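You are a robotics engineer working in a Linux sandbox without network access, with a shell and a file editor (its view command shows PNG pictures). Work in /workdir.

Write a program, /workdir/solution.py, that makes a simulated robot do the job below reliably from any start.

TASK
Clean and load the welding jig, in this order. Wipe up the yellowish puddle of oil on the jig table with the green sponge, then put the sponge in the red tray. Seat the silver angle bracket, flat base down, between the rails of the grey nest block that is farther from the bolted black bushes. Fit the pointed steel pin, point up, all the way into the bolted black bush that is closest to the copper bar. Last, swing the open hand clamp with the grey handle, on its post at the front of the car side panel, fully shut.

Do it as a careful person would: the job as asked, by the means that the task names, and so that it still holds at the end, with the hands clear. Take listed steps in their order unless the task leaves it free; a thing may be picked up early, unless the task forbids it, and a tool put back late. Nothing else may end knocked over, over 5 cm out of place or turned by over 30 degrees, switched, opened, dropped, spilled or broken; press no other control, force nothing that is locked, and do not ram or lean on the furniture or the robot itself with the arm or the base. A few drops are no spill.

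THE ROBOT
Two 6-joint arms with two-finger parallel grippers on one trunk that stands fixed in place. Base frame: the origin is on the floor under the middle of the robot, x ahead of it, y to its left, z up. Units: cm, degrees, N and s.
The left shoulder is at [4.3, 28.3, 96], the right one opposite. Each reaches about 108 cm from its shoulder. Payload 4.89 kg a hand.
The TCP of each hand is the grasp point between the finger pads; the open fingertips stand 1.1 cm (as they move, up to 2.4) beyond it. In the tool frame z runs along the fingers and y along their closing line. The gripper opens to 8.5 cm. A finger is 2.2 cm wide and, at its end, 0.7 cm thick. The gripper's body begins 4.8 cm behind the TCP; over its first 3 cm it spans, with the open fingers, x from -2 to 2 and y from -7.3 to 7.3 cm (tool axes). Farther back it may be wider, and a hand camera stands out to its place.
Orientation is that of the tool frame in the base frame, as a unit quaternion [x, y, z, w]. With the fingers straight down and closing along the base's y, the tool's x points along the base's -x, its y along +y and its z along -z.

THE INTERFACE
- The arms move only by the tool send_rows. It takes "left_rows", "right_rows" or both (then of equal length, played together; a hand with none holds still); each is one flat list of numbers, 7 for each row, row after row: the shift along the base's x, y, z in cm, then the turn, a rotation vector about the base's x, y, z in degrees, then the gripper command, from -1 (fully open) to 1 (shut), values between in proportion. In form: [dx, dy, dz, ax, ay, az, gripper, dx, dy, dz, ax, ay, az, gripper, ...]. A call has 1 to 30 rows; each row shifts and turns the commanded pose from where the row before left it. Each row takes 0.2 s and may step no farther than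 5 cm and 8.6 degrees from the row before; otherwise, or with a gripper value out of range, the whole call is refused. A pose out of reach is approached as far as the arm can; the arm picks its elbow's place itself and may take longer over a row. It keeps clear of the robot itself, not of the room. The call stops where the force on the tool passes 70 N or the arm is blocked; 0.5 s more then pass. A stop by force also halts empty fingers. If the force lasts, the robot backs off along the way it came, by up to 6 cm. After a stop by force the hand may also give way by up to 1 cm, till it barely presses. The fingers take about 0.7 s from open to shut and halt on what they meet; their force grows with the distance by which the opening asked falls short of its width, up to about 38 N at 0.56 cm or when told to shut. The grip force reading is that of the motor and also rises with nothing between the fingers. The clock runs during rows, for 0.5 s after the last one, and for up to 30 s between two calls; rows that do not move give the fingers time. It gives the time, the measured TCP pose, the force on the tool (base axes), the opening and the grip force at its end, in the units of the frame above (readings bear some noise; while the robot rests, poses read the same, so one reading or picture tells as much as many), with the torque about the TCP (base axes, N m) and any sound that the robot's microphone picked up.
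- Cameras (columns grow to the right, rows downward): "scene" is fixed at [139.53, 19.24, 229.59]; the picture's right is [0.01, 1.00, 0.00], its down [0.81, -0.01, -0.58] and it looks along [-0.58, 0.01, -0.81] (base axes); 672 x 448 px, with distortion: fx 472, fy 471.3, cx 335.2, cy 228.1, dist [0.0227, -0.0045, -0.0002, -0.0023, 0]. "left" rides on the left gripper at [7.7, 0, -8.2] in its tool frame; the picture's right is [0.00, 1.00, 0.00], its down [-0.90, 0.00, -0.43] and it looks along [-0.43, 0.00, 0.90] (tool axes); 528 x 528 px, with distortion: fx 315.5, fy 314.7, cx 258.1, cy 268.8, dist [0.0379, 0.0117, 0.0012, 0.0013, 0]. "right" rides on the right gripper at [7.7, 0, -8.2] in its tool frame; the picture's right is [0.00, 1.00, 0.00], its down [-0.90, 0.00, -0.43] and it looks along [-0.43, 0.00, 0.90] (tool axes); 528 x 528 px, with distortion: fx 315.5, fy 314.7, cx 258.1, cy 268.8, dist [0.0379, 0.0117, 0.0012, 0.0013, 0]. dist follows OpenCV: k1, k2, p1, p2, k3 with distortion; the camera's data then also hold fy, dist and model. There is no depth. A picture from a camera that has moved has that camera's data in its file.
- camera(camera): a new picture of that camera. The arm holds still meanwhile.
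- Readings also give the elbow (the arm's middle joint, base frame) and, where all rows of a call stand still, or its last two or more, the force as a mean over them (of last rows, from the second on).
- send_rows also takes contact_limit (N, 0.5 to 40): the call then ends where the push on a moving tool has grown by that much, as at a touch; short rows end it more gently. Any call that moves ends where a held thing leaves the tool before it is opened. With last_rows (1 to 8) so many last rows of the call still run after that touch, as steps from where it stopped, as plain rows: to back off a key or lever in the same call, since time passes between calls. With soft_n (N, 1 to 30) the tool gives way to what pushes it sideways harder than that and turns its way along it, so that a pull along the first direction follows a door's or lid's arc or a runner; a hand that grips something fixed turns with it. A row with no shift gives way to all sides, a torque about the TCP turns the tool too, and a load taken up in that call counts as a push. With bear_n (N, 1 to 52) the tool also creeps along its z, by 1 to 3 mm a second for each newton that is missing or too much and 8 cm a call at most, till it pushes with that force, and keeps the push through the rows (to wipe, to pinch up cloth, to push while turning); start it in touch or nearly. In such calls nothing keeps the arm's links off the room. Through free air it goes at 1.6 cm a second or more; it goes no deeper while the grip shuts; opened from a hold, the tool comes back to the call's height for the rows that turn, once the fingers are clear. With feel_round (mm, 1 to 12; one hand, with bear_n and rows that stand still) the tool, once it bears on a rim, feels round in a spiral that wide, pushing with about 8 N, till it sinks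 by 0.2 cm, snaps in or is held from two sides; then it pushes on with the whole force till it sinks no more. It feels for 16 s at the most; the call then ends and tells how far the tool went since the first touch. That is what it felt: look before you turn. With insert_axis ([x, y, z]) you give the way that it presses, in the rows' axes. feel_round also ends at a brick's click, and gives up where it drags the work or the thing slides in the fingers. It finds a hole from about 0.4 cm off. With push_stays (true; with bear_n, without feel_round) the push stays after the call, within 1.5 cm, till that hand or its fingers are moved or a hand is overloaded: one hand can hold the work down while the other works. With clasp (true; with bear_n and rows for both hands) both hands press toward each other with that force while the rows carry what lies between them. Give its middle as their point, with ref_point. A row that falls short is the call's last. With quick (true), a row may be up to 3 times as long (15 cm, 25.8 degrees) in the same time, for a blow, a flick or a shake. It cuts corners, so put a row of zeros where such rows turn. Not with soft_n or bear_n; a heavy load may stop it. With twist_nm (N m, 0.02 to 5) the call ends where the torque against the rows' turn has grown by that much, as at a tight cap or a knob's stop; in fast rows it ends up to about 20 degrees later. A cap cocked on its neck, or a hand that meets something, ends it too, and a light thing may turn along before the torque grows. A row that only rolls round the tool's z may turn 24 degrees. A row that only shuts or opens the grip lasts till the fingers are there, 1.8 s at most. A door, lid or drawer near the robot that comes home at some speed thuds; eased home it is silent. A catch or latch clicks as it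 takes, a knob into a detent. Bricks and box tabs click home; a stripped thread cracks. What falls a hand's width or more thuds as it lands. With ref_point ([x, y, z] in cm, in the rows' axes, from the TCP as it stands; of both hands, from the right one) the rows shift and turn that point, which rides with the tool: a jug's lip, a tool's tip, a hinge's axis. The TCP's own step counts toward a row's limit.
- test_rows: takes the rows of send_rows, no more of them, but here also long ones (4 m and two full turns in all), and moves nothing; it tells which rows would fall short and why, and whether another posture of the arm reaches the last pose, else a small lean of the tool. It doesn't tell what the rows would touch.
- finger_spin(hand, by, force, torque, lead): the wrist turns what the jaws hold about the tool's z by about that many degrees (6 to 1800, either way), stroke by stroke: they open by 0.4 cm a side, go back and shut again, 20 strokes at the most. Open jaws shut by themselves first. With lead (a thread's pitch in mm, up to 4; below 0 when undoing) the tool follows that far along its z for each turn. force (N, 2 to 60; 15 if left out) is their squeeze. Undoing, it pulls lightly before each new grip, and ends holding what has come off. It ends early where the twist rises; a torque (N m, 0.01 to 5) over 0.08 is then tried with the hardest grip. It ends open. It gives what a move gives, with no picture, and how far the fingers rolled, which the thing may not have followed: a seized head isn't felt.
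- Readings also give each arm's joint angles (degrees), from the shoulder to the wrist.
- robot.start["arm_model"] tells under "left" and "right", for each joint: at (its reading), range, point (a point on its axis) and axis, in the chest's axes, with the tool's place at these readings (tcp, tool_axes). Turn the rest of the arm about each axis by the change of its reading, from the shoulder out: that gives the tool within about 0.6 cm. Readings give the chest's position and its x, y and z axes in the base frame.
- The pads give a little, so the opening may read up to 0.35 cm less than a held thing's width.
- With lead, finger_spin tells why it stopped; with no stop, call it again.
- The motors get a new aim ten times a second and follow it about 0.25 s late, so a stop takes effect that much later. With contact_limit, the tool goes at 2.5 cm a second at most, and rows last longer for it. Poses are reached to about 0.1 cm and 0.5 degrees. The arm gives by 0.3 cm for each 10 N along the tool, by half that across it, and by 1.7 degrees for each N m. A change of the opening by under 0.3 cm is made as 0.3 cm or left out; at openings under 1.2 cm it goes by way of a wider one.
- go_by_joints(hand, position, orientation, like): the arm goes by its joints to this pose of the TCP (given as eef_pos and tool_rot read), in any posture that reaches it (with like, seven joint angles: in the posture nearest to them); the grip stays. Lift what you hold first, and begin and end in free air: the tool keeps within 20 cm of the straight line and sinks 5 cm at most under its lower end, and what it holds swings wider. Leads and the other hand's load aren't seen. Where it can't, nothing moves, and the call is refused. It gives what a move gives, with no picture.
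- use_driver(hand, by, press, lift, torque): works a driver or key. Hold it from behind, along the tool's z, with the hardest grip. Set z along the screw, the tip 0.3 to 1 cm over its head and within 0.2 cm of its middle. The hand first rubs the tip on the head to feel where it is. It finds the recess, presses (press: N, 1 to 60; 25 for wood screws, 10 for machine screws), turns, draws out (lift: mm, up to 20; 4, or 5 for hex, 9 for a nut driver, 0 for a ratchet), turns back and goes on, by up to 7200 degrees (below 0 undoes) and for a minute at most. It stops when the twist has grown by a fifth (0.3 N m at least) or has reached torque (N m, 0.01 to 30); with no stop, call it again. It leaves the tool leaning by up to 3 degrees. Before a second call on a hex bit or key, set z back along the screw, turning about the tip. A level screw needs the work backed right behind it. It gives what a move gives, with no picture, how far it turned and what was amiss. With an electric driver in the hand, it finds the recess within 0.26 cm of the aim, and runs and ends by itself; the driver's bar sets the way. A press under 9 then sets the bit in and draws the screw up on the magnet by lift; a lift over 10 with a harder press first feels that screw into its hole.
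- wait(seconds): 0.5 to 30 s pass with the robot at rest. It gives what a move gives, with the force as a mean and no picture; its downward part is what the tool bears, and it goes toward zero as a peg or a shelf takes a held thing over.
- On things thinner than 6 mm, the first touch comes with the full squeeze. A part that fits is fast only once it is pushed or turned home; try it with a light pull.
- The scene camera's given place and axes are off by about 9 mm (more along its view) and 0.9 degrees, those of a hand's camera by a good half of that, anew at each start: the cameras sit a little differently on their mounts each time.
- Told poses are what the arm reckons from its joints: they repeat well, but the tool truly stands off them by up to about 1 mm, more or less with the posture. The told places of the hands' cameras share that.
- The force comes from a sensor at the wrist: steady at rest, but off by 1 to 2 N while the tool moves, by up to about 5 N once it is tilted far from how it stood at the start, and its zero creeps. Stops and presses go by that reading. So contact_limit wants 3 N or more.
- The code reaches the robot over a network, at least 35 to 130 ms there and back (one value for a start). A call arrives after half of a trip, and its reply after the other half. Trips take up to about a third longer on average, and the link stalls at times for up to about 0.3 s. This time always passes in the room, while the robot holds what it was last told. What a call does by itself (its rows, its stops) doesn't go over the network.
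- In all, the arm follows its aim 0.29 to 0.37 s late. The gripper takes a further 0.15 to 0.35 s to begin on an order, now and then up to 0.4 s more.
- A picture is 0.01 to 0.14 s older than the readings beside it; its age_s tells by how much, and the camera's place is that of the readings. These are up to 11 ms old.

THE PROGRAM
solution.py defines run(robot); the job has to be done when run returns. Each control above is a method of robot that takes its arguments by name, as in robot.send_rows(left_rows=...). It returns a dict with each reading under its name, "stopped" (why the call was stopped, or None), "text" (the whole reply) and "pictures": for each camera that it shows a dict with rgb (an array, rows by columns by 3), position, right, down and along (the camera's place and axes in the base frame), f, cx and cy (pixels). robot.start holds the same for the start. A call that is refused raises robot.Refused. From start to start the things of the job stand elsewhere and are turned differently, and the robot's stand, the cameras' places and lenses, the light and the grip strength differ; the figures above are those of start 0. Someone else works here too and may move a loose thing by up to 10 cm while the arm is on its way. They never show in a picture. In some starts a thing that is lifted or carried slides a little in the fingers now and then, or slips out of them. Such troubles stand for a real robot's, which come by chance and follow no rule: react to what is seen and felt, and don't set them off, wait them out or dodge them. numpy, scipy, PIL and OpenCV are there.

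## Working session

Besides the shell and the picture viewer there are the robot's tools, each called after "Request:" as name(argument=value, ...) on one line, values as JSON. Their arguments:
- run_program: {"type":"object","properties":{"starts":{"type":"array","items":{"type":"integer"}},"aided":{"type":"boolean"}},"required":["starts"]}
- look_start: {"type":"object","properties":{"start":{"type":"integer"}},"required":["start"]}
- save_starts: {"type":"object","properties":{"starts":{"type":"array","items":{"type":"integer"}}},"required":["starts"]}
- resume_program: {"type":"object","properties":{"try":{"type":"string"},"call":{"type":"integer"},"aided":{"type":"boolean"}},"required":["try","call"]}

Start 0 reads:
clock: 0.0
left_eef_pos: [29.18, 25.55, 147.06]
left_tool_rot: [0.0, 1.0, 0.0, 0.0]
left_contact_force: [0.0, 0.0, 0.0]
left_moment: [0.0, 0.0, 0.0]
left_gripper_width: 8.5
left_grasp_force: 0.1
left_joint angles: [7.2, -7.9, 0.0, 40.1, 32.2, 90.0, 7.2]
left_elbow: [0.09, 42.01, 138.11]
right_eef_pos: [51.29, -28.2, 122.92]
right_tool_rot: [0.0, 1.0, 0.0, 0.0]
right_contact_force: [0.0, 0.0, 0.0]
right_moment: [0.0, 0.0, 0.0]
right_gripper_width: 8.5
right_grasp_force: 0.1
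right_joint angles: [0.5, -3.8, 0.0, 80.9, 77.1, 90.0, 0.5]
right_elbow: [3.19, -41.31, 138.39]
chest position: [-0.01, 0.0, 95.99]
chest axes: [[1.0, 0.0, 0.0], [0.0, 1.0, 0.0], [0.0, 0.0, 1.0]]
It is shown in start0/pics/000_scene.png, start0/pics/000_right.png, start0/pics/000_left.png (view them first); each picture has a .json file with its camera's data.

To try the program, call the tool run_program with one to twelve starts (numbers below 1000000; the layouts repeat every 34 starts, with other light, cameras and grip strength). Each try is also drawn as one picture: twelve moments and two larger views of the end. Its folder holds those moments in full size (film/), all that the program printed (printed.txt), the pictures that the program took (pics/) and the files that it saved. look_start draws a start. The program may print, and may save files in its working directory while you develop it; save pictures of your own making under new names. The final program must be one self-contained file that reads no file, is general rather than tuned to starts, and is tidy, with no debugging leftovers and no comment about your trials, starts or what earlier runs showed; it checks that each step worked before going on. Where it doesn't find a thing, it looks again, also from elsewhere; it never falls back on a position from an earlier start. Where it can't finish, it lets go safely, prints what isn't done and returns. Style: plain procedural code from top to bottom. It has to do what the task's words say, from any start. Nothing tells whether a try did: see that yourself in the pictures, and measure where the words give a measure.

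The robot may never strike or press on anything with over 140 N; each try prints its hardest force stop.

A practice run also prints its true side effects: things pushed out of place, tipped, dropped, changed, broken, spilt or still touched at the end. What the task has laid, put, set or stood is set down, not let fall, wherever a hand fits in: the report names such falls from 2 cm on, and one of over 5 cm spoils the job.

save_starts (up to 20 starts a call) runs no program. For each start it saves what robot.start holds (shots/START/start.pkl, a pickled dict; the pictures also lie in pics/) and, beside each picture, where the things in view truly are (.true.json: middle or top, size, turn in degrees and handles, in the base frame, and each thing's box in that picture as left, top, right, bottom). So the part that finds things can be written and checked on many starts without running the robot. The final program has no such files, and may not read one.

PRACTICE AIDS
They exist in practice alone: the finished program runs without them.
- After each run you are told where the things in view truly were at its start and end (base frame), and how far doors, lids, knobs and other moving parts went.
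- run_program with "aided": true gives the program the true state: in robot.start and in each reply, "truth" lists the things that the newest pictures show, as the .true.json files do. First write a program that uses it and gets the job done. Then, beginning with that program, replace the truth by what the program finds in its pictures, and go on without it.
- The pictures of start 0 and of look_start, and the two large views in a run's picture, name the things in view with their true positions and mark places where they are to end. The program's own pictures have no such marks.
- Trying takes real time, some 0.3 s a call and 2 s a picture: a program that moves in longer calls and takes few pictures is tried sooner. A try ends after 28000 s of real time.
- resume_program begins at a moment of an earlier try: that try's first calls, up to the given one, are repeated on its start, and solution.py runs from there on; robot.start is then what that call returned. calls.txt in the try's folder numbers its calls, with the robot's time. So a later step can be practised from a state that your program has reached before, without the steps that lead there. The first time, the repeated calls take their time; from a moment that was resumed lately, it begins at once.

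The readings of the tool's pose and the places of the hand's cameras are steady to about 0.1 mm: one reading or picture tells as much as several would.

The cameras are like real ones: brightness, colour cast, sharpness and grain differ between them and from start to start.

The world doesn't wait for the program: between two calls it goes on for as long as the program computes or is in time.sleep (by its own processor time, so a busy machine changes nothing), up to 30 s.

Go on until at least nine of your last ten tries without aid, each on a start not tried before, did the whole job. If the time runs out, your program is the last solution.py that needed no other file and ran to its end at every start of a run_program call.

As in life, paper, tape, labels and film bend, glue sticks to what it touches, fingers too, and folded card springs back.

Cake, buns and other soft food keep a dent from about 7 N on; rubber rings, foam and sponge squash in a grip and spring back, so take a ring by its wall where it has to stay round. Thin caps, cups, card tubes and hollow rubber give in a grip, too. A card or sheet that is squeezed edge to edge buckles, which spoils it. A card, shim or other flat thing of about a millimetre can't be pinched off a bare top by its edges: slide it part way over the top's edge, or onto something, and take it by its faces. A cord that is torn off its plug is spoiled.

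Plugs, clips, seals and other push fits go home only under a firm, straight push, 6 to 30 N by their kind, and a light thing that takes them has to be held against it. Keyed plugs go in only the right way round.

```bash
cd /workdir; ls -laR . | head -50; nproc; free -g; python3 -c "import cv2, numpy, scipy; print(cv2.__version__, numpy.__version__, scipy.__version__)"; cat start0/pics/*.json
```

```text
.:
total 16
drwxr-xr-x  4 agent agent 4096 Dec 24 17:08 .
drwxr-xr-x 22 root  root  4096 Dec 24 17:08 ..
drwxr-xr-x  2 agent agent 4096 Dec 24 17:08 pics
drwxr-xr-x  3 agent agent 4096 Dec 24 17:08 start0

./pics:
total 8
drwxr-xr-x 2 agent agent 4096 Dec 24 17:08 .
drwxr-xr-x 4 agent agent 4096 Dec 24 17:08 ..

./start0:
total 12
drwxr-xr-x 3 agent agent 4096 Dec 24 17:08 .
drwxr-xr-x 4 agent agent 4096 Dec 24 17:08 ..
drwxr-xr-x 2 agent agent 4096 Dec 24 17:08 pics

./start0/pics:
total 1192
drwxr-xr-x 2 agent agent   4096 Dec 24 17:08 .
drwxr-xr-x 3 agent agent   4096 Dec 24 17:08 ..
-rw-r--r-- 1 agent agent    269 Jan  1  1970 000_left.json
-rw-r--r-- 1 agent agent 356853 Jan  1  1970 000_left.png
-rw-r--r-- 1 agent agent    269 Jan  1  1970 000_right.json
-rw-r--r-- 1 agent agent 344817 Jan  1  1970 000_right.png
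-rw-r--r-- 1 agent agent    273 Jan  1  1970 000_scene.json
-rw-r--r-- 1 agent agent 488629 Jan  1  1970 000_scene.png
2
               total        used        free      shared  buff/cache   available
Mem:               3           0           3           0           0           3
Swap:              0           0           0
4.12.0 2.3.5 1.16.1
{"position": [21.45, 25.51, 155.24], "right": [0.0002, 1.0, -0.0012], "down": [0.903, 0.0003, 0.4296], "along": [0.4296, -0.0011, -0.903], "f": 315.5, "cx": 258.1, "cy": 268.8, "fy": 314.7, "dist": [0.0379, 0.0117, 0.0012, 0.0013, 0], "model": "radial", "age_s": 0.024}{"position": [43.6, -28.23, 131.12], "right": [0.0001, 1.0, -0.0003], "down": [0.9028, -0.0, 0.4301], "along": [0.4301, -0.0003, -0.9028], "f": 315.5, "cx": 258.1, "cy": 268.8, "fy": 314.7, "dist": [0.0379, 0.0117, 0.0012, 0.0013, 0], "model": "radial", "age_s": 0.052}{"position": [139.53, 19.24, 229.59], "right": [0.0096, 1.0, 0.0], "down": [0.8129, -0.0078, -0.5824], "along": [-0.5824, 0.0056, -0.8129], "f": 472.0, "cx": 335.2, "cy": 228.1, "fy": 471.3, "dist": [0.0227, -0.0045, -0.0002, -0.0023, 0], "model": "radial", "age_s": 0.028}
```

View /workdir/start0/pics/000_scene.png

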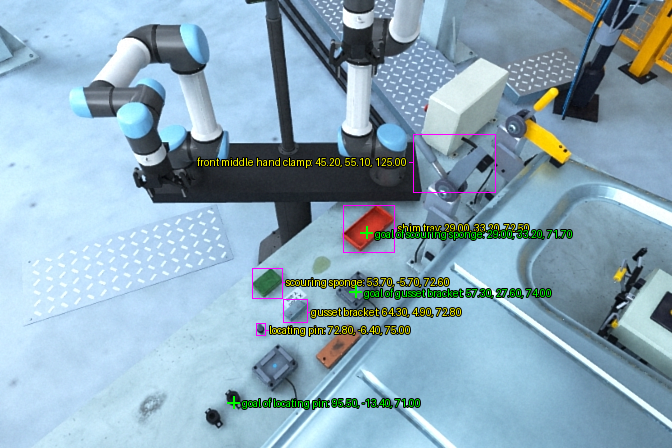

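View /workdir/start0/pics/000_right.png

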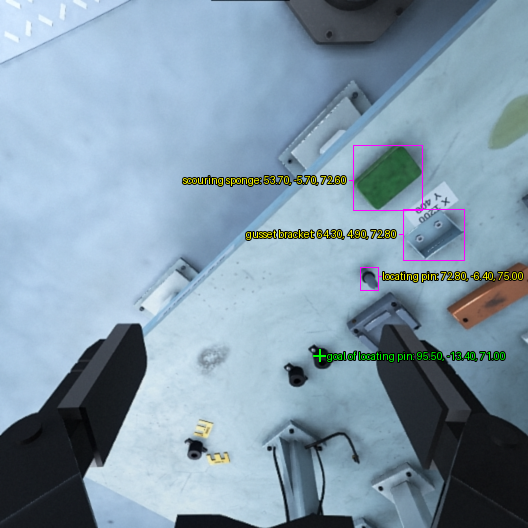

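View /workdir/start0/pics/000_left.png

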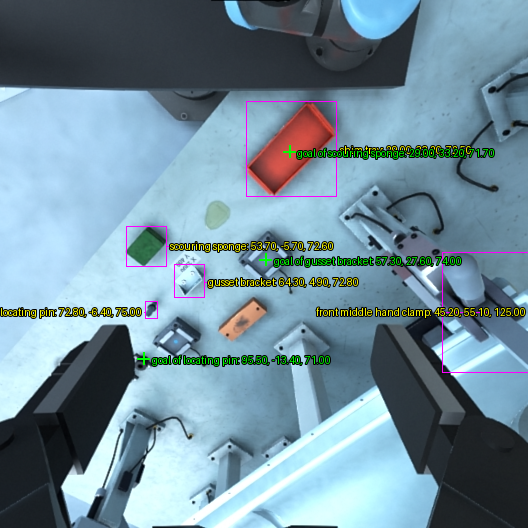

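Request:
save_starts(starts=[0,1,2,3,4,5,6,7,8,9,10,11,12,13,14,15,16,17,18,19])

```text
shots/0: start.pkl, pics/000_scene.true.json, pics/000_right.true.json, pics/000_left.true.json
shots/1: start.pkl, pics/000_scene.true.json, pics/000_right.true.json, pics/000_left.true.json
shots/2: start.pkl, pics/000_scene.true.json, pics/000_right.true.json, pics/000_left.true.json
shots/3: start.pkl, pics/000_scene.true.json, pics/000_right.true.json, pics/000_left.true.json
shots/4: start.pkl, pics/000_scene.true.json, pics/000_right.true.json, pics/000_left.true.json
shots/5: start.pkl, pics/000_scene.true.json, pics/000_right.true.json, pics/000_left.true.json
shots/6: start.pkl, pics/000_scene.true.json, pics/000_right.true.json, pics/000_left.true.json
shots/7: start.pkl, pics/000_scene.true.json, pics/000_right.true.json, pics/000_left.true.json
shots/8: start.pkl, pics/000_scene.true.json, pics/000_right.true.json, pics/000_left.true.json
shots/9: start.pkl, pics/000_scene.true.json, pics/000_right.true.json, pics/000_left.true.json
shots/10: start.pkl, pics/000_scene.true.json, pics/000_right.true.json, pics/000_left.true.json
shots/11: start.pkl, pics/000_scene.true.json, pics/000_right.true.json, pics/000_left.true.json
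shots/12: start.pkl, pics/000_scene.true.json, pics/000_right.true.json, pics/000_left.true.json
shots/13: start.pkl, pics/000_scene.true.json, pics/000_right.true.json, pics/000_left.true.json
shots/14: start.pkl, pics/000_scene.true.json, pics/000_right.true.json, pics/000_left.true.json
shots/15: start.pkl, pics/000_scene.true.json, pics/000_right.true.json, pics/000_left.true.json
shots/16: start.pkl, pics/000_scene.true.json, pics/000_right.true.json, pics/000_left.true.json
shots/17: start.pkl, pics/000_scene.true.json, pics/000_right.true.json, pics/000_left.true.json
shots/18: start.pkl, pics/000_scene.true.json, pics/000_right.true.json, pics/000_left.true.json
shots/19: start.pkl, pics/000_scene.true.json, pics/000_right.true.json, pics/000_left.true.json
```

```bash
cd /workdir; ls -R shots | head -40; cat shots/0/pics/*true.json
```

```text
shots:
0
1
10
11
12
13
14
15
16
17
18
19
2
3
4
5
6
7
8
9

shots/0:
pics
start.pkl

shots/0/pics:
000_left.json
000_left.png
000_left.true.json
000_right.json
000_right.png
000_right.true.json
000_scene.json
000_scene.png
000_scene.true.json

shots/1:
pics
start.pkl
{"time_s": 0.0, "things": [{"name": "scouring sponge", "centre": [53.7, -5.7, 72.6], "corners": [[59.0, -6.7, 71.3], [52.7, -0.4, 71.3], [48.5, -4.6, 71.3], [54.8, -10.9, 73.9]], "top_z": 74.2, "box": [126, 226, 166, 266]}, {"name": "shim tray", "centre": [29.0, 33.2, 72.5], "size": [21.2, 10.0, 3.0], "yaw": -45.0, "tilt": 0, "foot_top_z": [71.0, 74.0], "box": [246, 101, 336, 196]}, {"name": "gusset bracket", "centre": [64.3, 4.9, 72.8], "size": [8.0, 5.0, 3.6], "yaw": -45.0, "tilt": 0, "foot_top_z": [71.0, 74.6], "box": [174, 264, 204, 297]}, {"name": "left bracket nest", "top": [57.3, 27.6, 74.0], "size": [8.2, 5.2], "yaw": -45.0}, {"name": "locating pin", "centre":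 [72.8, -6.4, 75.0], "size": [2.6, 2.6, 8.0], "yaw": -45.0, "tilt": 0, "foot_top_z": [71.0, 79.0], "box": [145, 301, 157, 318]}, {"name": "left pin bush", "top": [95.5, -13.4, 71.0], "size": [1.7, 1.7], "yaw": -45.0}, {"name": "front middle hand clamp", "centre": [45.2, 55.1, 125.0], "handles": [[36.9, 46.8, 125.5]], "moves": "turns", "axis": [0.71, -0.71, 0.0], "pivot": [45.3, 55.2, 117.5], "now": 75.0, "shut_open": [0.0, 75.0], "box": [442, 252, 531, 372]}]}{"time_s": 0.0, "things": [{"name": "scouring sponge", "centre": [53.7, -5.7, 72.6], "corners": [[59.0, -6.7, 71.3], [52.7, -0.4, 71.3], [48.5, -4.6, 71.3], [54.8, -10.9, 73.9]], "top_z": 74.2, "box": [353, 145, 422, 210]}, {"name": "shim tray", "centre": [29.0, 33.2, 72.5], "size": [21.2, 10.0, 3.0], "yaw": -45.0, "tilt": 0, "foot_top_z": [71.0, 74.0]}, {"name": "gusset bracket", "centre": [64.3, 4.9, 72.8], "size": [8.0, 5.0, 3.6], "yaw": -45.0, "tilt": 0, "foot_top_z": [71.0, 74.6], "box": [403, 209, 464, 260]}, {"name": "left bracket nest", "top": [57.3, 27.6, 74.0], "size": [8.2, 5.2], "yaw": -45.0}, {"name": "locating pin", "centre": [72.8, -6.4, 75.0], "size": [2.6, 2.6, 8.0], "yaw": -45.0, "tilt": 0, "foot_top_z": [71.0, 79.0], "box": [360, 267, 378, 290]}, {"name": "left pin bush", "top": [95.5, -13.4, 71.0], "size": [1.7, 1.7], "yaw": -45.0}, {"name": "front middle hand clamp", "centre": [45.2, 55.1, 125.0], "handles": [[36.9, 46.8, 125.5]], "moves": "turns", "axis": [0.71, -0.71, 0.0], "pivot": [45.3, 55.2, 117.5], "now": 75.0, "shut_open": [0.0, 75.0]}]}{"time_s": 0.0, "things": [{"name": "scouring sponge", "centre": [53.7, -5.7, 72.6], "corners": [[59.0, -6.7, 71.3], [52.7, -0.4, 71.3], [48.5, -4.6, 71.3], [54.8, -10.9, 73.9]], "top_z": 74.2, "box": [252, 268, 282, 298]}, {"name": "shim tray", "centre":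 [29.0, 33.2, 72.5], "size": [21.2, 10.0, 3.0], "yaw": -45.0, "tilt": 0, "foot_top_z": [71.0, 74.0], "box": [343, 205, 394, 252]}, {"name": "gusset bracket", "centre": [64.3, 4.9, 72.8], "size": [8.0, 5.0, 3.6], "yaw": -45.0, "tilt": 0, "foot_top_z": [71.0, 74.6], "box": [283, 299, 307, 322]}, {"name": "left bracket nest", "top": [57.3, 27.6, 74.0], "size": [8.2, 5.2], "yaw": -45.0}, {"name": "locating pin", "centre": [72.8, -6.4, 75.0], "size": [2.6, 2.6, 8.0], "yaw": -45.0, "tilt": 0, "foot_top_z": [71.0, 79.0], "box": [256, 323, 265, 335]}, {"name": "left pin bush", "top": [95.5, -13.4, 71.0], "size": [1.7, 1.7], "yaw": -45.0}, {"name": "front middle hand clamp", "centre": [45.2, 55.1, 125.0], "handles": [[36.9, 46.8, 125.5]], "moves": "turns", "axis": [0.71, -0.71, 0.0], "pivot": [45.3, 55.2, 117.5], "now": 75.0, "shut_open": [0.0, 75.0], "box": [413, 134, 495, 192]}]}
```

Request:
save_starts(starts=[20,21,22,23,24,25,26,27,28,29,30,31,32,33,34,35,36,37,38,39])

```text
shots/20: start.pkl, pics/000_scene.true.json, pics/000_right.true.json, pics/000_left.true.json
shots/21: start.pkl, pics/000_scene.true.json, pics/000_right.true.json, pics/000_left.true.json
shots/22: start.pkl, pics/000_scene.true.json, pics/000_right.true.json, pics/000_left.true.json
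shots/23: start.pkl, pics/000_scene.true.json, pics/000_right.true.json, pics/000_left.true.json
shots/24: start.pkl, pics/000_scene.true.json, pics/000_right.true.json, pics/000_left.true.json
shots/25: start.pkl, pics/000_scene.true.json, pics/000_right.true.json, pics/000_left.true.json
shots/26: start.pkl, pics/000_scene.true.json, pics/000_right.true.json, pics/000_left.true.json
shots/27: start.pkl, pics/000_scene.true.json, pics/000_right.true.json, pics/000_left.true.json
shots/28: start.pkl, pics/000_scene.true.json, pics/000_right.true.json, pics/000_left.true.json
shots/29: start.pkl, pics/000_scene.true.json, pics/000_right.true.json, pics/000_left.true.json
shots/30: start.pkl, pics/000_scene.true.json, pics/000_right.true.json, pics/000_left.true.json
shots/31: start.pkl, pics/000_scene.true.json, pics/000_right.true.json, pics/000_left.true.json
shots/32: start.pkl, pics/000_scene.true.json, pics/000_right.true.json, pics/000_left.true.json
shots/33: start.pkl, pics/000_scene.true.json, pics/000_right.true.json, pics/000_left.true.json
shots/34: start.pkl, pics/000_scene.true.json, pics/000_right.true.json, pics/000_left.true.json
shots/35: start.pkl, pics/000_scene.true.json, pics/000_right.true.json, pics/000_left.true.json
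shots/36: start.pkl, pics/000_scene.true.json, pics/000_right.true.json, pics/000_left.true.json
shots/37: start.pkl, pics/000_scene.true.json, pics/000_right.true.json, pics/000_left.true.json
shots/38: start.pkl, pics/000_scene.true.json, pics/000_right.true.json, pics/000_left.true.json
shots/39: start.pkl, pics/000_scene.true.json, pics/000_right.true.json, pics/000_left.true.json
```

```bash
cd /workdir; cat > ls1.py <<'E'
import json,pickle,sys,numpy as np
for s in range(40):
    d=pickle.load(open(f'shots/{s}/start.pkl','rb'))
    if s==0:
        for k,v in d.items():
            if k!='pictures': print(k,v)
        print({k:(v if k!='rgb' else v.shape) for k,v in d['pictures']['scene'].items()})
    T={}
    for c in ['scene','left','right']:
        for t in json.load(open(f'shots/{s}/pics/000_{c}.true.json'))['things']:
            T.setdefault(t['name'],t)
    print(s,d['left_eef_pos'],d['right_eef_pos'],d['pictures']['scene']['position'])
    for n,t in T.items():
        print('    ',n,{k:v for k,v in t.items() if k not in('name','box','corners','moves')})
E
python3 ls1.py | cut -c1-2500 | head -150
```

```text
stopped None
text clock: 0.0
left_eef_pos: [29.18, 25.55, 147.06]
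left_tool_rot: [0.0, 1.0, 0.0, 0.0]
left_contact_force: [0.0, 0.0, 0.0]
left_moment: [0.0, 0.0, 0.0]
left_gripper_width: 8.5
left_grasp_force: 0.1
left_joint angles: [7.2, -7.9, 0.0, 40.1, 32.2, 90.0, 7.2]
left_elbow: [0.09, 42.01, 138.11]
right_eef_pos: [51.29, -28.2, 122.92]
right_tool_rot: [0.0, 1.0, 0.0, 0.0]
right_contact_force: [0.0, 0.0, 0.0]
right_moment: [0.0, 0.0, 0.0]
right_gripper_width: 8.5
right_grasp_force: 0.1
right_joint angles: [0.5, -3.8, 0.0, 80.9, 77.1, 90.0, 0.5]
right_elbow: [3.19, -41.31, 138.39]
chest position: [-0.01, 0.0, 95.99]
chest axes: [[1.0, 0.0, 0.0], [0.0, 1.0, 0.0], [0.0, 0.0, 1.0]]
clock 0.0
left_eef_pos [29.18, 25.55, 147.06]
left_tool_rot [0.0, 1.0, 0.0, 0.0]
left_contact_force [0.0, 0.0, 0.0]
left_moment [0.0, 0.0, 0.0]
left_gripper_width 8.5
left_grasp_force 0.1
left_joint angles [7.2, -7.9, 0.0, 40.1, 32.2, 90.0, 7.2]
left_elbow [0.09, 42.01, 138.11]
right_eef_pos [51.29, -28.2, 122.92]
right_tool_rot [0.0, 1.0, 0.0, 0.0]
right_contact_force [0.0, 0.0, 0.0]
right_moment [0.0, 0.0, 0.0]
right_gripper_width 8.5
right_grasp_force 0.1
right_joint angles [0.5, -3.8, 0.0, 80.9, 77.1, 90.0, 0.5]
right_elbow [3.19, -41.31, 138.39]
chest position [-0.01, 0.0, 95.99]
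chest axes [[1.0, 0.0, 0.0], [0.0, 1.0, 0.0], [0.0, 0.0, 1.0]]
arm_model {'left': {'at': [7.21, -7.89, 0.0, 40.11, 32.21, 89.97, 7.19], 'range': [[-170.0, 170.0], [-95.0, 112.0], [0.0, 0.0], [2.0, 164.0], [-66.0, 273.0], [-170.0, 170.0], [-175.0, 175.0]], 'point': [[6.0, 42.0, 0.0], [4.27, 28.31, 0.0], [4.27, 28.31, 0.0], [0.12, 42.04, 42.1], [20.86, 39.41, 75.26], [19.26, 26.81, 75.26], [29.18, 25.55, 65.26]], 'axis': [[0.0, 0.0, -1.0], [0.1256, 0.9921, 0.0], [0.0, 0.0, 0.0], [0.1256, 0.9921, 0.0], [-0.1256, -0.9921, 0.0], [0.9921, -0.1256, -0.0002], [0.0002, 0.0004, 1.0]], 'slides': [False, False, False, False, False, False, False], 'tcp': [29.18, 25.55, 51.06], 'tool_axes': [[-1.0, 0.0005, 0.0002], [0.0005, 1.0, -0.0004], [-0.0002, -0.0004, -1.0]]}, 'right': {'at': [0.48, -3.81, 0.0, 80.93, 77.15, 89.97, 0.49], 'range': [[-170.0, 170.0], [-95.0, 112.0], [0.0, 0.0], [2.0, 164.0], [-66.0, 273.0], [-170.0, 170.0], [-175.0, 175.0]], 'point': [[6.0, -42.0, 0.0], [5.89, -28.2, 0.0], [5.89, -28.2, 0.0], [3.17, -41.32, 42.41], [41.38, -41.0, 51.14], [41.28, -28.3, 51.14], [51.28, -28.22, 41.15]], 'axis': [[0.0, 0.0, 1.0], [-0.0084, 1.0, 0.0], [0.0, 0.0, 0.0], [-0.0084, 1.0, 0.0], [0.0084, -1.0, 0.0], [-1.0, -0.0084, -0.0004], [0.0004, 0.0006, -1.0]], 'slides': [False, False, False, False, False, False, False], 'tcp': [51.29, -28.21, 26.94], 'tool_axes': [[-1.0, 0.0002, -0.0004], [0.0002, 1.0, 0.0006], [0.0004, 0.0006, -1.0]]}}
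{'position': array([139.53,  19.24, 229.59]), 'right': array([0.0096, 1.    , 0.    ]), 'down': array([ 0.8129, -0.0078, -0.5824]), 'along': array([-0.5824,  0.0056, -0.8129]), 'f': 472.0, 'cx': 335.2, 'cy': 228.1, 'fy': 471.3, 'dist': array([ 0.0227, -0.0045, -0.0002, -0.0023,  0.    ]), 'model': 'radial', 'age_s': 0.028, 'rgb': (448, 672, 3)}
0 [29.18, 25.55, 147.06] [51.29, -28.2, 122.92] [139.53  19.24 229.59]
     scouring sponge {'centre': [53.7, -5.7, 72.6], 'top_z': 74.2}
     shim tray {'centre': [29.0, 33.2, 72.5], 'size': [21.2, 10.0, 3.0], 'yaw': -45.0, 'tilt': 0, 'foot_top_z': [71.0, 74.0]}
     gusset bracket {'centre': [64.3, 4.9, 72.8], 'size': [8.0, 5.0, 3.6], 'yaw': -45.0, 'tilt': 0, 'foot_top_z': [71.0, 74.6]}
     left bracket nest {'top': [57.3, 27.6, 74.0], 'size': [8.2, 5.2], 'yaw': -45.0}
     locating pin {'centre': [72.8, -6.4, 75.0], 'size': [2.6, 2.6, 8.0], 'yaw': -45.0, 'tilt': 0, 'foot_top_z': [71.0, 79.0]}
     left pin bush {'top': [95.5, -13.4, 71.0], 'size': [1.7, 1.7], 'yaw': -45.0}
     front middle hand clamp {'centre': [45.2, 55.1, 125.0], 'handles': [[36.9, 46.8, 125.5]], 'axis': [0.71, -0.71, 0.0], 'pivot': [45.3, 55.2, 117.5], 'now': 75.0, 'shut_open': [0.0, 75.0]}
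1 [29.79, 24.79, 143.36] [38.74, -2.62, 143.34] [131.51 -34.8  179.94]
     scouring sponge {'centre': [53.7, -12.7, 72.6], 'top_z': 74.2}
     shim tray {'centre': [29.0, 26.2, 72.5], 'size': [21.2, 10.0, 3.0], 'yaw': -45.0, 'tilt': 0, 'foot_top_z': [71.0, 74.0]}
     gusset bracket {'centre': [64.3, -2.1, 72.8], 'size': [8.0, 5.0, 3.6], 'yaw': -45.0, 'tilt': 0, 'foot_top_z': [71.0, 74.6]}
     left bracket nest {'top': [57.3, 20.5, 74.0], 'size': [8.2, 5.2], 'yaw': -45.0}
     locating pin {'centre': [72.8, -13.4, 75.0], 'size': [2.6, 2.6, 8.0], 'yaw': -45.0, 'tilt': 0, 'foot_top_z': [71.0, 79.0]}
     left pin bush {'top': [95.5, -20.5, 71.0], 'size': [1.7, 1.7], 'yaw': -45.0}
     front middle hand clamp {'centre': [45.2, 48.1, 125.0], 'handles': [[36.9, 39.7, 125.5]], 'axis': [0.71, -0.71, 0.0], 'pivot': [45.3, 48.1, 117.5], 'now': 75.0, 'shut_open': [0.0, 75.0]}
2 [31.88, 22.13, 143.35] [38.49, -4.96, 143.37] [117.3  -77.07 215.97]
     scouring sponge {'centre': [53.7, -12.7, 72.6], 'top_z': 74.2}
     shim tray {'centre': [29.0, 26.2, 72.5], 'size': [21.2, 10.0, 3.0], 'yaw': -45.0, 'tilt': 0, 'foot_top_z': [71.0, 74.0]}
     gusset bracket {'centre': [64.3, -2.1, 72.8], 'size': [8.0, 5.0, 3.6], 'yaw': -45.0, 'tilt': 0, 'foot_top_z': [71.0, 74.6]}
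     left bracket nest {'top': [57.3, 20.5, 74.0], 'size': [8.2, 5.2], 'yaw': -45.0}
     locating pin {'centre': [72.8, -13.4, 75.0], 'size': [2.6, 2.6, 8.0], 'yaw': -45.0, 'tilt': 0, 'foot_top_z': [71.0, 79.0]}
     left pin bush {'top': [95.5, -20.5, 71.0], 'size': [1.7, 1.7], 'yaw': -45.0}
     front middle hand clamp {'centre': [45.2, 48.1, 125.0], 'handles': [[36.9, 39.7, 125.5]], 'axis': [0.71, -0.71, 0.0], 'pivot': [45.3, 48.1, 117.5], 'now': 75.0, 'shut_open': [0.0, 75.0]}
3 [30.27, 24.18, 143.43] [38.68, -3.44, 143.36] [111.1  -55.43 186.29]
     scouring sponge {'centre': [53.7, -12.7, 72.6], 'top_z': 74.2}
     shim tray {'centre': [29.0, 26.2, 72.5], 'size': [21.2, 10.0, 3.0], 'yaw': -45.0, 'tilt': 0, 'foot_top_z': [71.0, 74.0]}
     gusset bracket {'centre': [64.3, -2.1, 72.8], 'size': [8.0, 5.0, 3.6], 'yaw': -45.0, 'tilt': 0, 'foot_top_z': [71.0, 74.6]}
     left bracket nest {'top': [57.3, 20.5, 74.0], 'size': [8.2, 5.2], 'yaw': -45.0}
     locating pin {'centre': [72.8, -13.4, 75.0], 'size': [2.6, 2.6, 8.0], 'yaw': -45.0, 'tilt': 0, 'foot_top_z': [71.0, 79.0]}
     left pin bush {'top': [95.5, -20.5, 71.0], 'size': [1.7, 1.7], 'yaw': -45.0}
     front middle hand clamp {'centre': [45.2, 48.1, 125.0], 'handles': [[36.9, 39.7, 125.5]], 'axis': [0.71, -0.71, 0.0], 'pivot': [45.3, 48.1, 117.5], 'now': 75.0, 'shut_open': [0.0, 75.0]}
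4 [30.08, 24.53, 143.37] [38.4, -5.51, 143.36] [138.98 -18.15 178.72]
     scouring sponge {'centre': [53.7, -12.7, 72.6], 'top_z': 74.2}
     shim tray {'centre': [29.0, 26.2, 72.5], 'size': [21.2, 10.0, 3.0], 'yaw': -45.0, 'tilt': 0, 'foot_top_z': [71.0, 74.0]}
     gusset bracket {'centre': [64.3, -2.1, 72.8], 'size': [8.0, 5.0, 3.6], 'yaw': -45.0, 'tilt': 0, 'foot_top_z': [71.0, 74.6]}
     left bracket nest {'top': [57.3, 20.5, 74.0], 'size': [8.2, 5.2], 'yaw': -45.0}
     locating pin {'centre': [72.8, -13.4, 75.0], 'size': [2.6, 2.6, 8.0], 'yaw': -45.0, 'tilt': 0, 'foot_top_z': [71.0, 79.0]}
     left pin bush {'top': [95.5, -20.5, 71.0], 'size': [1.7, 1.7], 'yaw': -45.0}
     front middle hand clamp {'centre': [45.2, 48.1, 125.0], 'handles': [[36.9, 39.7, 125.5]], 'axis': [0.71, -0.71, 0.0], 'pivot': [45.3, 48.1, 117.5], 'now': 75.0, 'shut_open': [0.0, 75.0]}
5 [31.4, 22.84, 143.41] [38.65, -3.51, 143.38] [129.05 -33.85 183.84]
     scouring sponge {'centre': [53.7, -12.7, 72.6], 'top_z': 74.2}
     shim tray {'centre': [29.0, 26.2, 72.5], 'size': [21.2, 10.0, 3.0], 'yaw': -45.0, 'tilt': 0, 'foot_top_z': [71.0, 74.0]}
     gusset bracket {'centre': [64.3, -2.1, 72.8], 'size': [8.0, 5.0, 3.6], 'yaw': -45.0, 'tilt': 0, 'foot_top_z': [71.0, 74.6]}
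     left bracket nest {'top': [57.3, 20.5, 74.0], 'size': [8.2, 5.2], 'yaw': -45.0}
     locating pin {'centre': [72.8, -13.4, 75.0], 'size': [2.6, 2.6, 8.0], 'yaw': -45.0, 'tilt': 0, 'foot_top_z': [71.0, 79.0]}
     left pin bush {'top': [95.5, -20.5, 71.0], 'size': [1.7, 1.7], 'yaw': -45.0}
     front middle hand clamp {'centre': [45.2, 48.1, 125.0], 'handles': [[36.9, 39.7, 125.5]], 'axis': [0.71, -0.71, 0.0], 'pivot': [45.3, 48.1, 117.5], 'now': 75.0, 'shut_open': [0.0, 75.0]}
6 [35.76, 31.14, 143.36] [38.56, -4.38, 143.34] [111.29  33.98 202.83]
     scouring sponge {'centre': [53.7, -12.7, 72.6], 'top_z': 74.2}
     shim tray {'centre': [29.0, 26.2, 72.5], 'size': [21.2, 10.0, 3.0], 'yaw': -45.0, 'tilt': 0, 'foot_top_z': [71.0, 74.0]}
     gusset bracket {'centre': [64.3, -2.1, 72.8], 'size': [8.0, 5.0, 3.6], 'yaw': -45.0, 'tilt': 0, 'foot_top_z': [71.0, 74.6]}
     left bracket nest {'top': [57.3, 20.5, 74.0], 'size': [8.2, 5.2], 'yaw': -45.0}
     locating pin {'centre': [72.8, -13.4, 75.0], 'size': [2.6, 2.6, 8.0], 'yaw': -45.0, 'tilt': 0, 'foot_top_z': [71.0, 79.0]}
     left pin bush {'top': [95.5, -20.5, 71.0], 'size': [1.7, 1.7], 'yaw': -45.0}
     front middle hand clamp {'centre': [45.2, 48.1, 125.0], 'handles': [[36.9, 39.7, 125.5]], 'axis': [0.71, -0.71, 0.0], 'pivot': [45.3, 48.1, 117.5], 'now': 75.0, 'shut_open': [0.0, 75.0]}
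7 [28.41, 26.52, 146.88] [38.22, -6.62, 143.37] [121.04  14.86 200.04]
     scouring sponge {'centre': [53.7, -12.7, 72.6], 'top_z': 74.2}
     shim tray {'centre': [29.0, 26.2, 72.5], 'size': [21.2, 10.0, 3.0], 'yaw': -45.0, 'tilt': 0, 'foot_top_z': [71.0, 74.0]}
     gusset bracket {'centre': [64.3, -2.1, 72.8], 'size': [8.0, 5.0, 3.6], 'yaw': -45.0, 'tilt': 0, 'foot_top_z': [71.0, 74.6]}
     left bracket nest {'top': [57.3, 20.5, 74.0], 'size': [8.2, 5.2], 'yaw': -45.0}
     locating pin {'centre': [72.8, -13.4, 75.0], 'size': [2.6, 2.6, 8.0], 'yaw': -45.0, 'tilt': 0, 'foot_top_z': [71.0, 79.0]}
     left pin bush {'top': [95.5, -20.5, 71.0], 'size': [1.7, 1.7], 'yaw': -45.0}
     front middle hand clamp {'centre': [45.2, 48.1, 125.0], 'handles': [[36.9, 39.7, 125.5]], 'axis': [0.71, -0.71, 0.0], 'pivot': [45.3, 48.1, 117.5], 'now': 75.0, 'shut_open': [0.0, 75.0]}
8 [30.94, 23.37, 143.39] [51.32, -28.16, 123.0] [130.59 -16.99 189.08]
     scouring sponge {'centre': [53.7, -12.7, 72.6], 'top_z': 74.2}
     shim tray {'centre': [29.0, 26.2, 72.5], 'size': [21.2, 10.0, 3.0], 'yaw': -45.0, 'tilt': 0, 'foot_top_z': [71.0, 74.0]}
     gusset bracket {'centre': [64.3, -2.1, 72.8], 'size': [8.0, 5.0, 3.6], 'yaw': -45.0, 'tilt': 0, 'foot_top_z': [71.0, 74.6]}
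     left bracket nest {'top': [57.3, 20.5, 74.0], 'size': [8.2, 5.2], 'yaw': -45.0}
     locating pin {'centre': [72.8, -13.4, 75.0], 'size': [2.6, 2.6, 8.0], 'yaw': -45.0, 'tilt': 0, 'foot_top_z': [71.0, 79.0]}
     left pin bush {'top': [95.5, -20.5, 71.0], 'size': [1.7, 1.7], 'yaw': -45.0}
     front middle hand clamp {'centre': [45.2, 48.1, 125.0], 'handles': [[36.9, 39.7, 125.5]], 'axis': [0.71, -0.71, 0.0], 'pivot': [45.3, 48.1, 117.5], 'now': 75.0, 'shut_open': [0.0, 75.0]}
9 [35.43, 31.51, 143.39] [38.65, -2.89, 143.37] [148.19   1.62 168.63]
     scouring sponge {'centre': [53.7, -12.7, 72.6], 'top_z': 74.2}
     shim tray {'centre': [29.0, 26.2, 72.5], 'size': [21.2, 10.0, 3.0], 'yaw': -45.0, 'tilt': 0, 'foot_top_z': [71.0, 74.0]}
     gusset bracket {'centre': [64.3, -2.1, 72.8], 'size': [8.0, 5.0, 3.6], 'yaw': -45.0, 'tilt': 0, 'foot_top_z': [71.0, 74.6]}
     left bracket nest {'top': [57.3, 20.5, 74.0], 'size': [8.2, 5.2], 'yaw': -45.0}
     locating pin {'centre': [72.8, -13.4, 75.0], 'size': [2.6, 2.6, 8.0], 'yaw': -45.0, 'tilt': 0, 'foot_top_z': [71.0, 79.0]}
     left pin bush {'top': [95.5, -20.5, 71.0], 'size': [1.7, 1.7], 'yaw': -45.0}
     front middle hand clamp {'centre': [45.2, 48.1, 125.0], 'handles': [[36.9, 39.7, 125.5]], 'axis': [0.71, -0.71, 0.0], 'pivot': [45.3, 48.1, 117.5], 'now': 75.0, 'shut_open': [0.0, 75.0]}
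10 [32.15, 21.74, 143.4] [38.4, -5.42, 143.35] [116.04  32.95 199.8 ]
     scouring sponge {'centre': [53.7, -12.7, 72.6], 'top_z': 74.2}
     shim tray {'centre': [29.0, 26.2, 72.5], 'size': [21.2, 10.0, 3.0], 'yaw': -45.0, 'tilt': 0, 'foot_top_z': [71.0, 74.0]}
     gusset bracket {'centre': [64.3, -2.1, 72.8], 'size': [8.0, 5.0, 3.6], 'yaw': -45.0, 'tilt': 0, 'foot_top_z': [71.0, 74.6]}
     left bracket nest {'top': [57.3, 20.5, 74.0], 'size': [8.2, 5.2], 'yaw': -45.0}
     locating pin {'centre': [72.8, -13.4, 75.0], 'size': [2.6, 2.6, 8.0], 'yaw': -45.0, 'tilt': 0, 'foot_top_z': [71.0, 79.0]}
     left pin bush {'top': [95.5, -20.5, 71.0], 'size': [1.7, 1.7], 'yaw': -45.0}
     front middle hand clamp {'centre': [45.2, 48.1, 125.0], 'handles': [[36.9, 39.7, 125.5]], 'axis': [0.71, -0.71, 0.0], 'pivot': [45.2, 48.1, 117.5], 'now': 75.0, 'shut_open': [0.0, 75.0]}
11 [31.66, 22.41, 145.59] [38.63, -3.26, 143.36] [144.68  -8.14 225.87]
     scouring sponge {'centre': [53.7, -12.7, 72.6], 'top_z': 74.2}
     shim tray {'centre': [29.0, 26.2, 72.5], 'size': [21.2, 10.0, 3.0], 'yaw': -45.0, 'tilt': 0, 'foot_top_z': [71.0, 74.0]}
     gusset bracket {'centre': [64.3, -2.1, 72.8], 'size': [8.0, 5.0, 3.6], 'yaw': -45.0, 'tilt': 0, 'foot_top_z': [71.0, 74.6]}
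     left bracket nest {'top': [57.3, 20.5, 74.0], 'size': [8.2, 5.2], 'yaw': -45.0}
     locating pin {'centre': [72.8, -13.4, 75.0], 'size': [2.6, 2.6, 8.0], 'yaw': -45.0, 'tilt': 0, 'foot_top_z': [71.0, 79.0]}
     left pin bush {'top': [95.5, -20.5, 71.0], 'size': [1.7, 1.7], 'yaw': -45.0}
     front middle hand clamp {'centre': [45.2, 48.1, 125.0], 'handles': [[36.9, 39.7, 125.5]], 'axis': [0.71, -0.71, 0.0], 'pivot': [45.3, 48.1, 117.5], 'now': 75.0, 'shut_open': [0.0, 75.0]}
12 [31.78, 22.27, 143.39] [38.51, -4.55, 143.37] [127.59  46.34 183.16]
     scouring sponge {'centre': [53.7, -12.7, 72.6], 'top_z': 74.2}
     shim tray {'centre': [29.0, 26.2, 72.5], 'size': [21.2, 10.0, 3.0], 'yaw': -45.0, 'tilt': 0, 'foot_top_z': [71.0, 74.0]}
     gusset bracket {'centre': [64.3, -2.1, 72.8], 'size': [8.0, 5.0, 3.6], 'yaw': -45.0, 'tilt': 0, 'foot_top_z': [71.0, 74.6]}
     left bracket nest {'top': [57.3, 20.5, 74.0], 'size': [8.2, 5.2], 'yaw': -45.0}
     locating pin {'centre': [72.8, -13.4, 75.0], 'size': [2.6, 2.6, 8.0], 'yaw': -45.0, 'tilt': 0, 'foot_top_z': [71.0, 79.0]}
     left pin bush {'top': [95.5, -20.5, 71.0], 'size': [1.7, 1.7], 'yaw': -45.0}
     front middle hand clamp {'centre': [45.2, 48.1, 125.0], 'handles': [[36.9, 39.7, 125.5]], 'axis': [0.71, -0.71, 0.0], 'pivot': [45.3, 48.1, 117.5], 'now': 75.0, 'shut_open': [0.0, 75.0]}
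13 [30.23, 24.27, 143.48] [37.76, -8.97, 143.33] [137.63 -33.11 173.37]
     scouring sponge {'centre': [53.7, -12.7, 72.6], 'top_z': 74.2}
     shim tray {'centre': [29.0, 26.2, 72.5], 'size': [21.2, 10.0, 3.0], 'yaw': -45.0, 'tilt': 0, 'foot_top_z': [71.0, 74.0]}
     gusset bracket {'centre': [64.3, -2.1, 72.8], 'size': [8.0, 5.0, 3.6], 'yaw': -45.0, 'tilt': 0, 'foot_top_z': [71.0, 74.6]}
     left bracket nest {'top': [57.3, 20.5, 74.0], 'size': [8.2, 5.2], 'yaw': -45.0}Traceback (most recent call last):
  File "/workdir/ls1.py", line 14, in <module>
    print('    ',n,{k:v for k,v in t.items() if k not in('name','box','corners','moves')})
    ~~~~~^^^^^^^^^^^^^^^^^^^^^^^^^^^^^^^^^^^^^^^^^^^^^^^^^^^^^^^^^^^^^^^^^^^^^^^^^^^^^^^^^
BrokenPipeError: [Errno 32] Broken pipe
```

```bash
cd /workdir; cat > ls1.py <<'E'
import json,pickle,sys,numpy as np
def truth(s):
    T={}
    for c in ['scene','left','right']:
        for t in json.load(open(f'shots/{s}/pics/000_{c}.true.json'))['things']:
            T.setdefault(t['name'],t)
    return T
if __name__=='__main__':
  for s in range(40):
    d=pickle.load(open(f'shots/{s}/start.pkl','rb'))
    T=truth(s)
    print(s,' '.join(f"{n.split()[-1][:4]}{(t.get('centre') or t.get('top'))}{t.get('yaw','')}".replace(' ','') for n,t in T.items()), d['pictures']['scene']['rgb'].shape[:2], d['pictures']['left']['rgb'].shape[:2])
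E
python3 ls1.py
```

```text
0 spon[53.7,-5.7,72.6] tray[29.0,33.2,72.5]-45.0 brac[64.3,4.9,72.8]-45.0 nest[57.3,27.6,74.0]-45.0 pin[72.8,-6.4,75.0]-45.0 bush[95.5,-13.4,71.0]-45.0 clam[45.2,55.1,125.0] (448, 672) (528, 528)
1 spon[53.7,-12.7,72.6] tray[29.0,26.2,72.5]-45.0 brac[64.3,-2.1,72.8]-45.0 nest[57.3,20.5,74.0]-45.0 pin[72.8,-13.4,75.0]-45.0 bush[95.5,-20.5,71.0]-45.0 clam[45.2,48.1,125.0] (448, 672) (528, 528)
2 spon[53.7,-12.7,72.6] tray[29.0,26.2,72.5]-45.0 brac[64.3,-2.1,72.8]-45.0 nest[57.3,20.5,74.0]-45.0 pin[72.8,-13.4,75.0]-45.0 bush[95.5,-20.5,71.0]-45.0 clam[45.2,48.1,125.0] (448, 672) (528, 528)
3 spon[53.7,-12.7,72.6] tray[29.0,26.2,72.5]-45.0 brac[64.3,-2.1,72.8]-45.0 nest[57.3,20.5,74.0]-45.0 pin[72.8,-13.4,75.0]-45.0 bush[95.5,-20.5,71.0]-45.0 clam[45.2,48.1,125.0] (448, 672) (528, 528)
4 spon[53.7,-12.7,72.6] tray[29.0,26.2,72.5]-45.0 brac[64.3,-2.1,72.8]-45.0 nest[57.3,20.5,74.0]-45.0 pin[72.8,-13.4,75.0]-45.0 bush[95.5,-20.5,71.0]-45.0 clam[45.2,48.1,125.0] (448, 672) (528, 528)
5 spon[53.7,-12.7,72.6] tray[29.0,26.2,72.5]-45.0 brac[64.3,-2.1,72.8]-45.0 nest[57.3,20.5,74.0]-45.0 pin[72.8,-13.4,75.0]-45.0 bush[95.5,-20.5,71.0]-45.0 clam[45.2,48.1,125.0] (448, 672) (528, 528)
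6 spon[53.7,-12.7,72.6] tray[29.0,26.2,72.5]-45.0 brac[64.3,-2.1,72.8]-45.0 nest[57.3,20.5,74.0]-45.0 pin[72.8,-13.4,75.0]-45.0 bush[95.5,-20.5,71.0]-45.0 clam[45.2,48.1,125.0] (448, 672) (528, 528)
7 spon[53.7,-12.7,72.6] tray[29.0,26.2,72.5]-45.0 brac[64.3,-2.1,72.8]-45.0 nest[57.3,20.5,74.0]-45.0 pin[72.8,-13.4,75.0]-45.0 bush[95.5,-20.5,71.0]-45.0 clam[45.2,48.1,125.0] (448, 672) (528, 528)
8 spon[53.7,-12.7,72.6] tray[29.0,26.2,72.5]-45.0 brac[64.3,-2.1,72.8]-45.0 nest[57.3,20.5,74.0]-45.0 pin[72.8,-13.4,75.0]-45.0 bush[95.5,-20.5,71.0]-45.0 clam[45.2,48.1,125.0] (448, 672) (528, 528)
9 spon[53.7,-12.7,72.6] tray[29.0,26.2,72.5]-45.0 brac[64.3,-2.1,72.8]-45.0 nest[57.3,20.5,74.0]-45.0 pin[72.8,-13.4,75.0]-45.0 bush[95.5,-20.5,71.0]-45.0 clam[45.2,48.1,125.0] (448, 672) (528, 528)
10 spon[53.7,-12.7,72.6] tray[29.0,26.2,72.5]-45.0 brac[64.3,-2.1,72.8]-45.0 nest[57.3,20.5,74.0]-45.0 pin[72.8,-13.4,75.0]-45.0 bush[95.5,-20.5,71.0]-45.0 clam[45.2,48.1,125.0] (448, 672) (528, 528)
11 spon[53.7,-12.7,72.6] tray[29.0,26.2,72.5]-45.0 brac[64.3,-2.1,72.8]-45.0 nest[57.3,20.5,74.0]-45.0 pin[72.8,-13.4,75.0]-45.0 bush[95.5,-20.5,71.0]-45.0 clam[45.2,48.1,125.0] (448, 672) (528, 528)
12 spon[53.7,-12.7,72.6] tray[29.0,26.2,72.5]-45.0 brac[64.3,-2.1,72.8]-45.0 nest[57.3,20.5,74.0]-45.0 pin[72.8,-13.4,75.0]-45.0 bush[95.5,-20.5,71.0]-45.0 clam[45.2,48.1,125.0] (448, 672) (528, 528)
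13 spon[53.7,-12.7,72.6] tray[29.0,26.2,72.5]-45.0 brac[64.3,-2.1,72.8]-45.0 nest[57.3,20.5,74.0]-45.0 pin[72.8,-13.4,75.0]-45.0 bush[95.5,-20.5,71.0]-45.0 clam[45.2,48.1,125.0] (448, 672) (528, 528)
14 spon[53.7,-12.7,72.6] tray[29.0,26.2,72.5]-45.0 brac[64.3,-2.1,72.8]-45.0 nest[57.3,20.5,74.0]-45.0 pin[72.8,-13.4,75.0]-45.0 bush[95.5,-20.5,71.0]-45.0 clam[45.2,48.1,125.0] (448, 672) (528, 528)
15 spon[57.3,-9.2,72.6] tray[32.5,29.7,72.5]-45.0 brac[67.9,1.4,72.8]-45.0 nest[60.8,24.0,74.0]-45.0 pin[76.4,-9.9,75.0]-45.0 bush[99.0,-17.0,71.0]-45.0 clam[48.8,51.6,125.0] (448, 672) (528, 528)
16 spon[53.7,-5.7,72.6] tray[29.0,33.2,72.5]-45.0 brac[64.3,4.9,72.8]-45.0 nest[57.3,27.6,74.0]-45.0 pin[72.8,-6.4,75.0]-45.0 bush[95.5,-13.4,71.0]-45.0 clam[45.2,55.1,125.0] (448, 672) (528, 528)
17 spon[53.7,-5.7,72.6] tray[29.0,33.2,72.5]-45.0 brac[64.3,4.9,72.8]-45.0 nest[57.3,27.6,74.0]-45.0 pin[72.8,-6.4,75.0]-45.0 bush[95.5,-13.4,71.0]-45.0 clam[45.2,55.1,125.0] (448, 672) (528, 528)
18 spon[53.7,-12.7,72.6] tray[29.0,26.2,72.5]-45.0 brac[64.3,-2.1,72.8]-45.0 nest[57.3,20.5,74.0]-45.0 pin[72.8,-13.4,75.0]-45.0 bush[95.5,-20.5,71.0]-45.0 clam[45.2,48.1,125.0] (448, 672) (528, 528)
19 spon[53.7,-12.7,72.6] tray[29.0,26.2,72.5]-45.0 brac[64.3,-2.1,72.8]-45.0 nest[57.3,20.5,74.0]-45.0 pin[72.8,-13.4,75.0]-45.0 bush[95.5,-20.5,71.0]-45.0 clam[45.2,48.1,125.0] (448, 672) (528, 528)
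20 spon[53.7,-12.7,72.6] tray[29.0,26.2,72.5]-45.0 brac[64.3,-2.1,72.8]-45.0 nest[57.3,20.5,74.0]-45.0 pin[72.8,-13.4,75.0]-45.0 bush[95.5,-20.5,71.0]-45.0 clam[45.2,48.1,125.0] (448, 672) (528, 528)
21 spon[57.3,-9.2,72.6] tray[32.5,29.7,72.5]-45.0 brac[67.9,1.4,72.8]-45.0 nest[60.8,24.0,74.0]-45.0 pin[76.4,-9.9,75.0]-45.0 bush[99.0,-17.0,71.0]-45.0 clam[48.8,51.6,125.0] (448, 672) (528, 528)
22 spon[53.7,-12.7,72.6] tray[29.0,26.2,72.5]-45.0 brac[64.3,-2.1,72.8]-45.0 nest[57.3,20.5,74.0]-45.0 pin[72.8,-13.4,75.0]-45.0 bush[95.5,-20.5,71.0]-45.0 clam[45.2,48.1,125.0] (448, 672) (528, 528)
23 spon[53.7,-12.7,72.6] tray[29.0,26.2,72.5]-45.0 brac[64.3,-2.1,72.8]-45.0 nest[57.3,20.5,74.0]-45.0 pin[72.8,-13.4,75.0]-45.0 bush[95.5,-20.5,71.0]-45.0 clam[45.2,48.1,125.0] (448, 672) (528, 528)
24 spon[57.3,-2.1,72.6] tray[32.5,36.8,72.5]-45.0 brac[67.9,8.5,72.8]-45.0 nest[60.8,31.1,74.0]-45.0 pin[76.4,-2.8,75.0]-45.0 bush[99.0,-9.9,71.0]-45.0 clam[48.8,58.7,125.0] (448, 672) (528, 528)
25 spon[53.7,-12.7,72.6] tray[29.0,26.2,72.5]-45.0 brac[64.3,-2.1,72.8]-45.0 nest[57.3,20.5,74.0]-45.0 pin[72.8,-13.4,75.0]-45.0 bush[95.5,-20.5,71.0]-45.0 clam[45.2,48.1,125.0] (448, 672) (528, 528)
26 spon[53.7,-5.6,72.6] tray[29.0,33.2,72.5]-45.0 brac[64.3,5.0,72.8]-45.0 nest[57.3,27.6,74.0]-45.0 pin[72.8,-6.3,75.0]-45.0 bush[95.5,-13.4,71.0]-45.0 clam[45.2,55.2,125.0] (448, 672) (528, 528)
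27 spon[53.7,-12.7,72.6] tray[29.0,26.2,72.5]-45.0 brac[64.3,-2.1,72.8]-45.0 nest[57.3,20.5,74.0]-45.0 pin[72.8,-13.4,75.0]-45.0 bush[95.5,-20.5,71.0]-45.0 clam[45.2,48.1,125.0] (448, 672) (528, 528)
28 spon[34.0,-57.0,72.6] tray[44.0,-12.0,72.5]-90.0 brac[49.0,-57.0,72.8]-90.0 nest[60.0,-36.0,74.0]-90.0 pin[47.0,-71.0,75.0]-90.0 bush[58.0,-92.0,71.0]-90.0 clam[71.0,-8.0,125.0] clam[78.4,29.7,119.4] (448, 672) (528, 528)
29 spon[60.8,-5.7,72.6] tray[36.1,33.2,72.5]-45.0 brac[71.4,4.9,72.8]-45.0 nest[64.3,27.6,74.0]-45.0 pin[79.9,-6.4,75.0]-45.0 bush[102.5,-13.4,71.0]-45.0 clam[52.3,55.1,125.0] (448, 672) (528, 528)
30 spon[34.0,-57.0,72.6] tray[44.0,-12.0,72.5]-90.0 brac[49.0,-57.0,72.8]-90.0 nest[60.0,-36.0,74.0]-90.0 pin[47.0,-71.0,75.0]-90.0 bush[58.0,-92.0,71.0]-90.0 clam[71.0,-8.0,125.0] clam[78.4,29.7,119.4] (448, 672) (528, 528)
31 spon[53.7,-12.7,72.6] tray[29.0,26.2,72.5]-45.0 brac[64.3,-2.1,72.8]-45.0 nest[57.3,20.5,74.0]-45.0 pin[72.8,-13.4,75.0]-45.0 bush[95.5,-20.5,71.0]-45.0 clam[45.2,48.1,125.0] (448, 672) (528, 528)
32 spon[64.4,-9.2,72.6] tray[39.6,29.7,72.5]-45.0 brac[75.0,1.4,72.8]-45.0 nest[67.9,24.1,74.0]-45.0 pin[83.4,-9.9,75.0]-45.0 bush[106.1,-16.9,71.0]-45.0 clam[55.8,51.6,125.0] (448, 672) (528, 528)
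33 spon[64.3,-9.2,72.6] tray[39.6,29.7,72.5]-45.0 brac[75.0,1.4,72.8]-45.0 nest[67.9,24.0,74.0]-45.0 pin[83.4,-9.9,75.0]-45.0 bush[106.1,-17.0,71.0]-45.0 clam[55.8,51.6,125.0] (448, 672) (528, 528)
34 spon[53.7,-5.7,72.6] tray[29.0,33.2,72.5]-45.0 brac[64.3,4.9,72.8]-45.0 nest[57.3,27.6,74.0]-45.0 pin[72.8,-6.4,75.0]-45.0 bush[95.5,-13.4,71.0]-45.0 clam[45.2,55.1,125.0] (448, 672) (528, 528)
35 spon[53.7,-12.7,72.6] tray[29.0,26.2,72.5]-45.0 brac[64.3,-2.1,72.8]-45.0 nest[57.3,20.5,74.0]-45.0 pin[72.8,-13.4,75.0]-45.0 bush[95.5,-20.5,71.0]-45.0 clam[45.2,48.1,125.0] (448, 672) (528, 528)
36 spon[53.7,-12.7,72.6] tray[29.0,26.2,72.5]-45.0 brac[64.3,-2.1,72.8]-45.0 nest[57.3,20.5,74.0]-45.0 pin[72.8,-13.4,75.0]-45.0 bush[95.5,-20.5,71.0]-45.0 clam[45.2,48.1,125.0] (448, 672) (528, 528)
37 spon[53.7,-12.7,72.6] tray[29.0,26.2,72.5]-45.0 brac[64.3,-2.1,72.8]-45.0 nest[57.3,20.5,74.0]-45.0 pin[72.8,-13.4,75.0]-45.0 bush[95.5,-20.5,71.0]-45.0 clam[45.2,48.1,125.0] (448, 672) (528, 528)
38 spon[53.7,-12.7,72.6] tray[29.0,26.2,72.5]-45.0 brac[64.3,-2.1,72.8]-45.0 nest[57.3,20.5,74.0]-45.0 pin[72.8,-13.4,75.0]-45.0 bush[95.5,-20.5,71.0]-45.0 clam[45.2,48.1,125.0] (448, 672) (528, 528)
39 spon[53.7,-12.7,72.6] tray[29.0,26.2,72.5]-45.0 brac[64.3,-2.1,72.8]-45.0 nest[57.3,20.5,74.0]-45.0 pin[72.8,-13.4,75.0]-45.0 bush[95.5,-20.5,71.0]-45.0 clam[45.2,48.1,125.0] (448, 672) (528, 528)
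```

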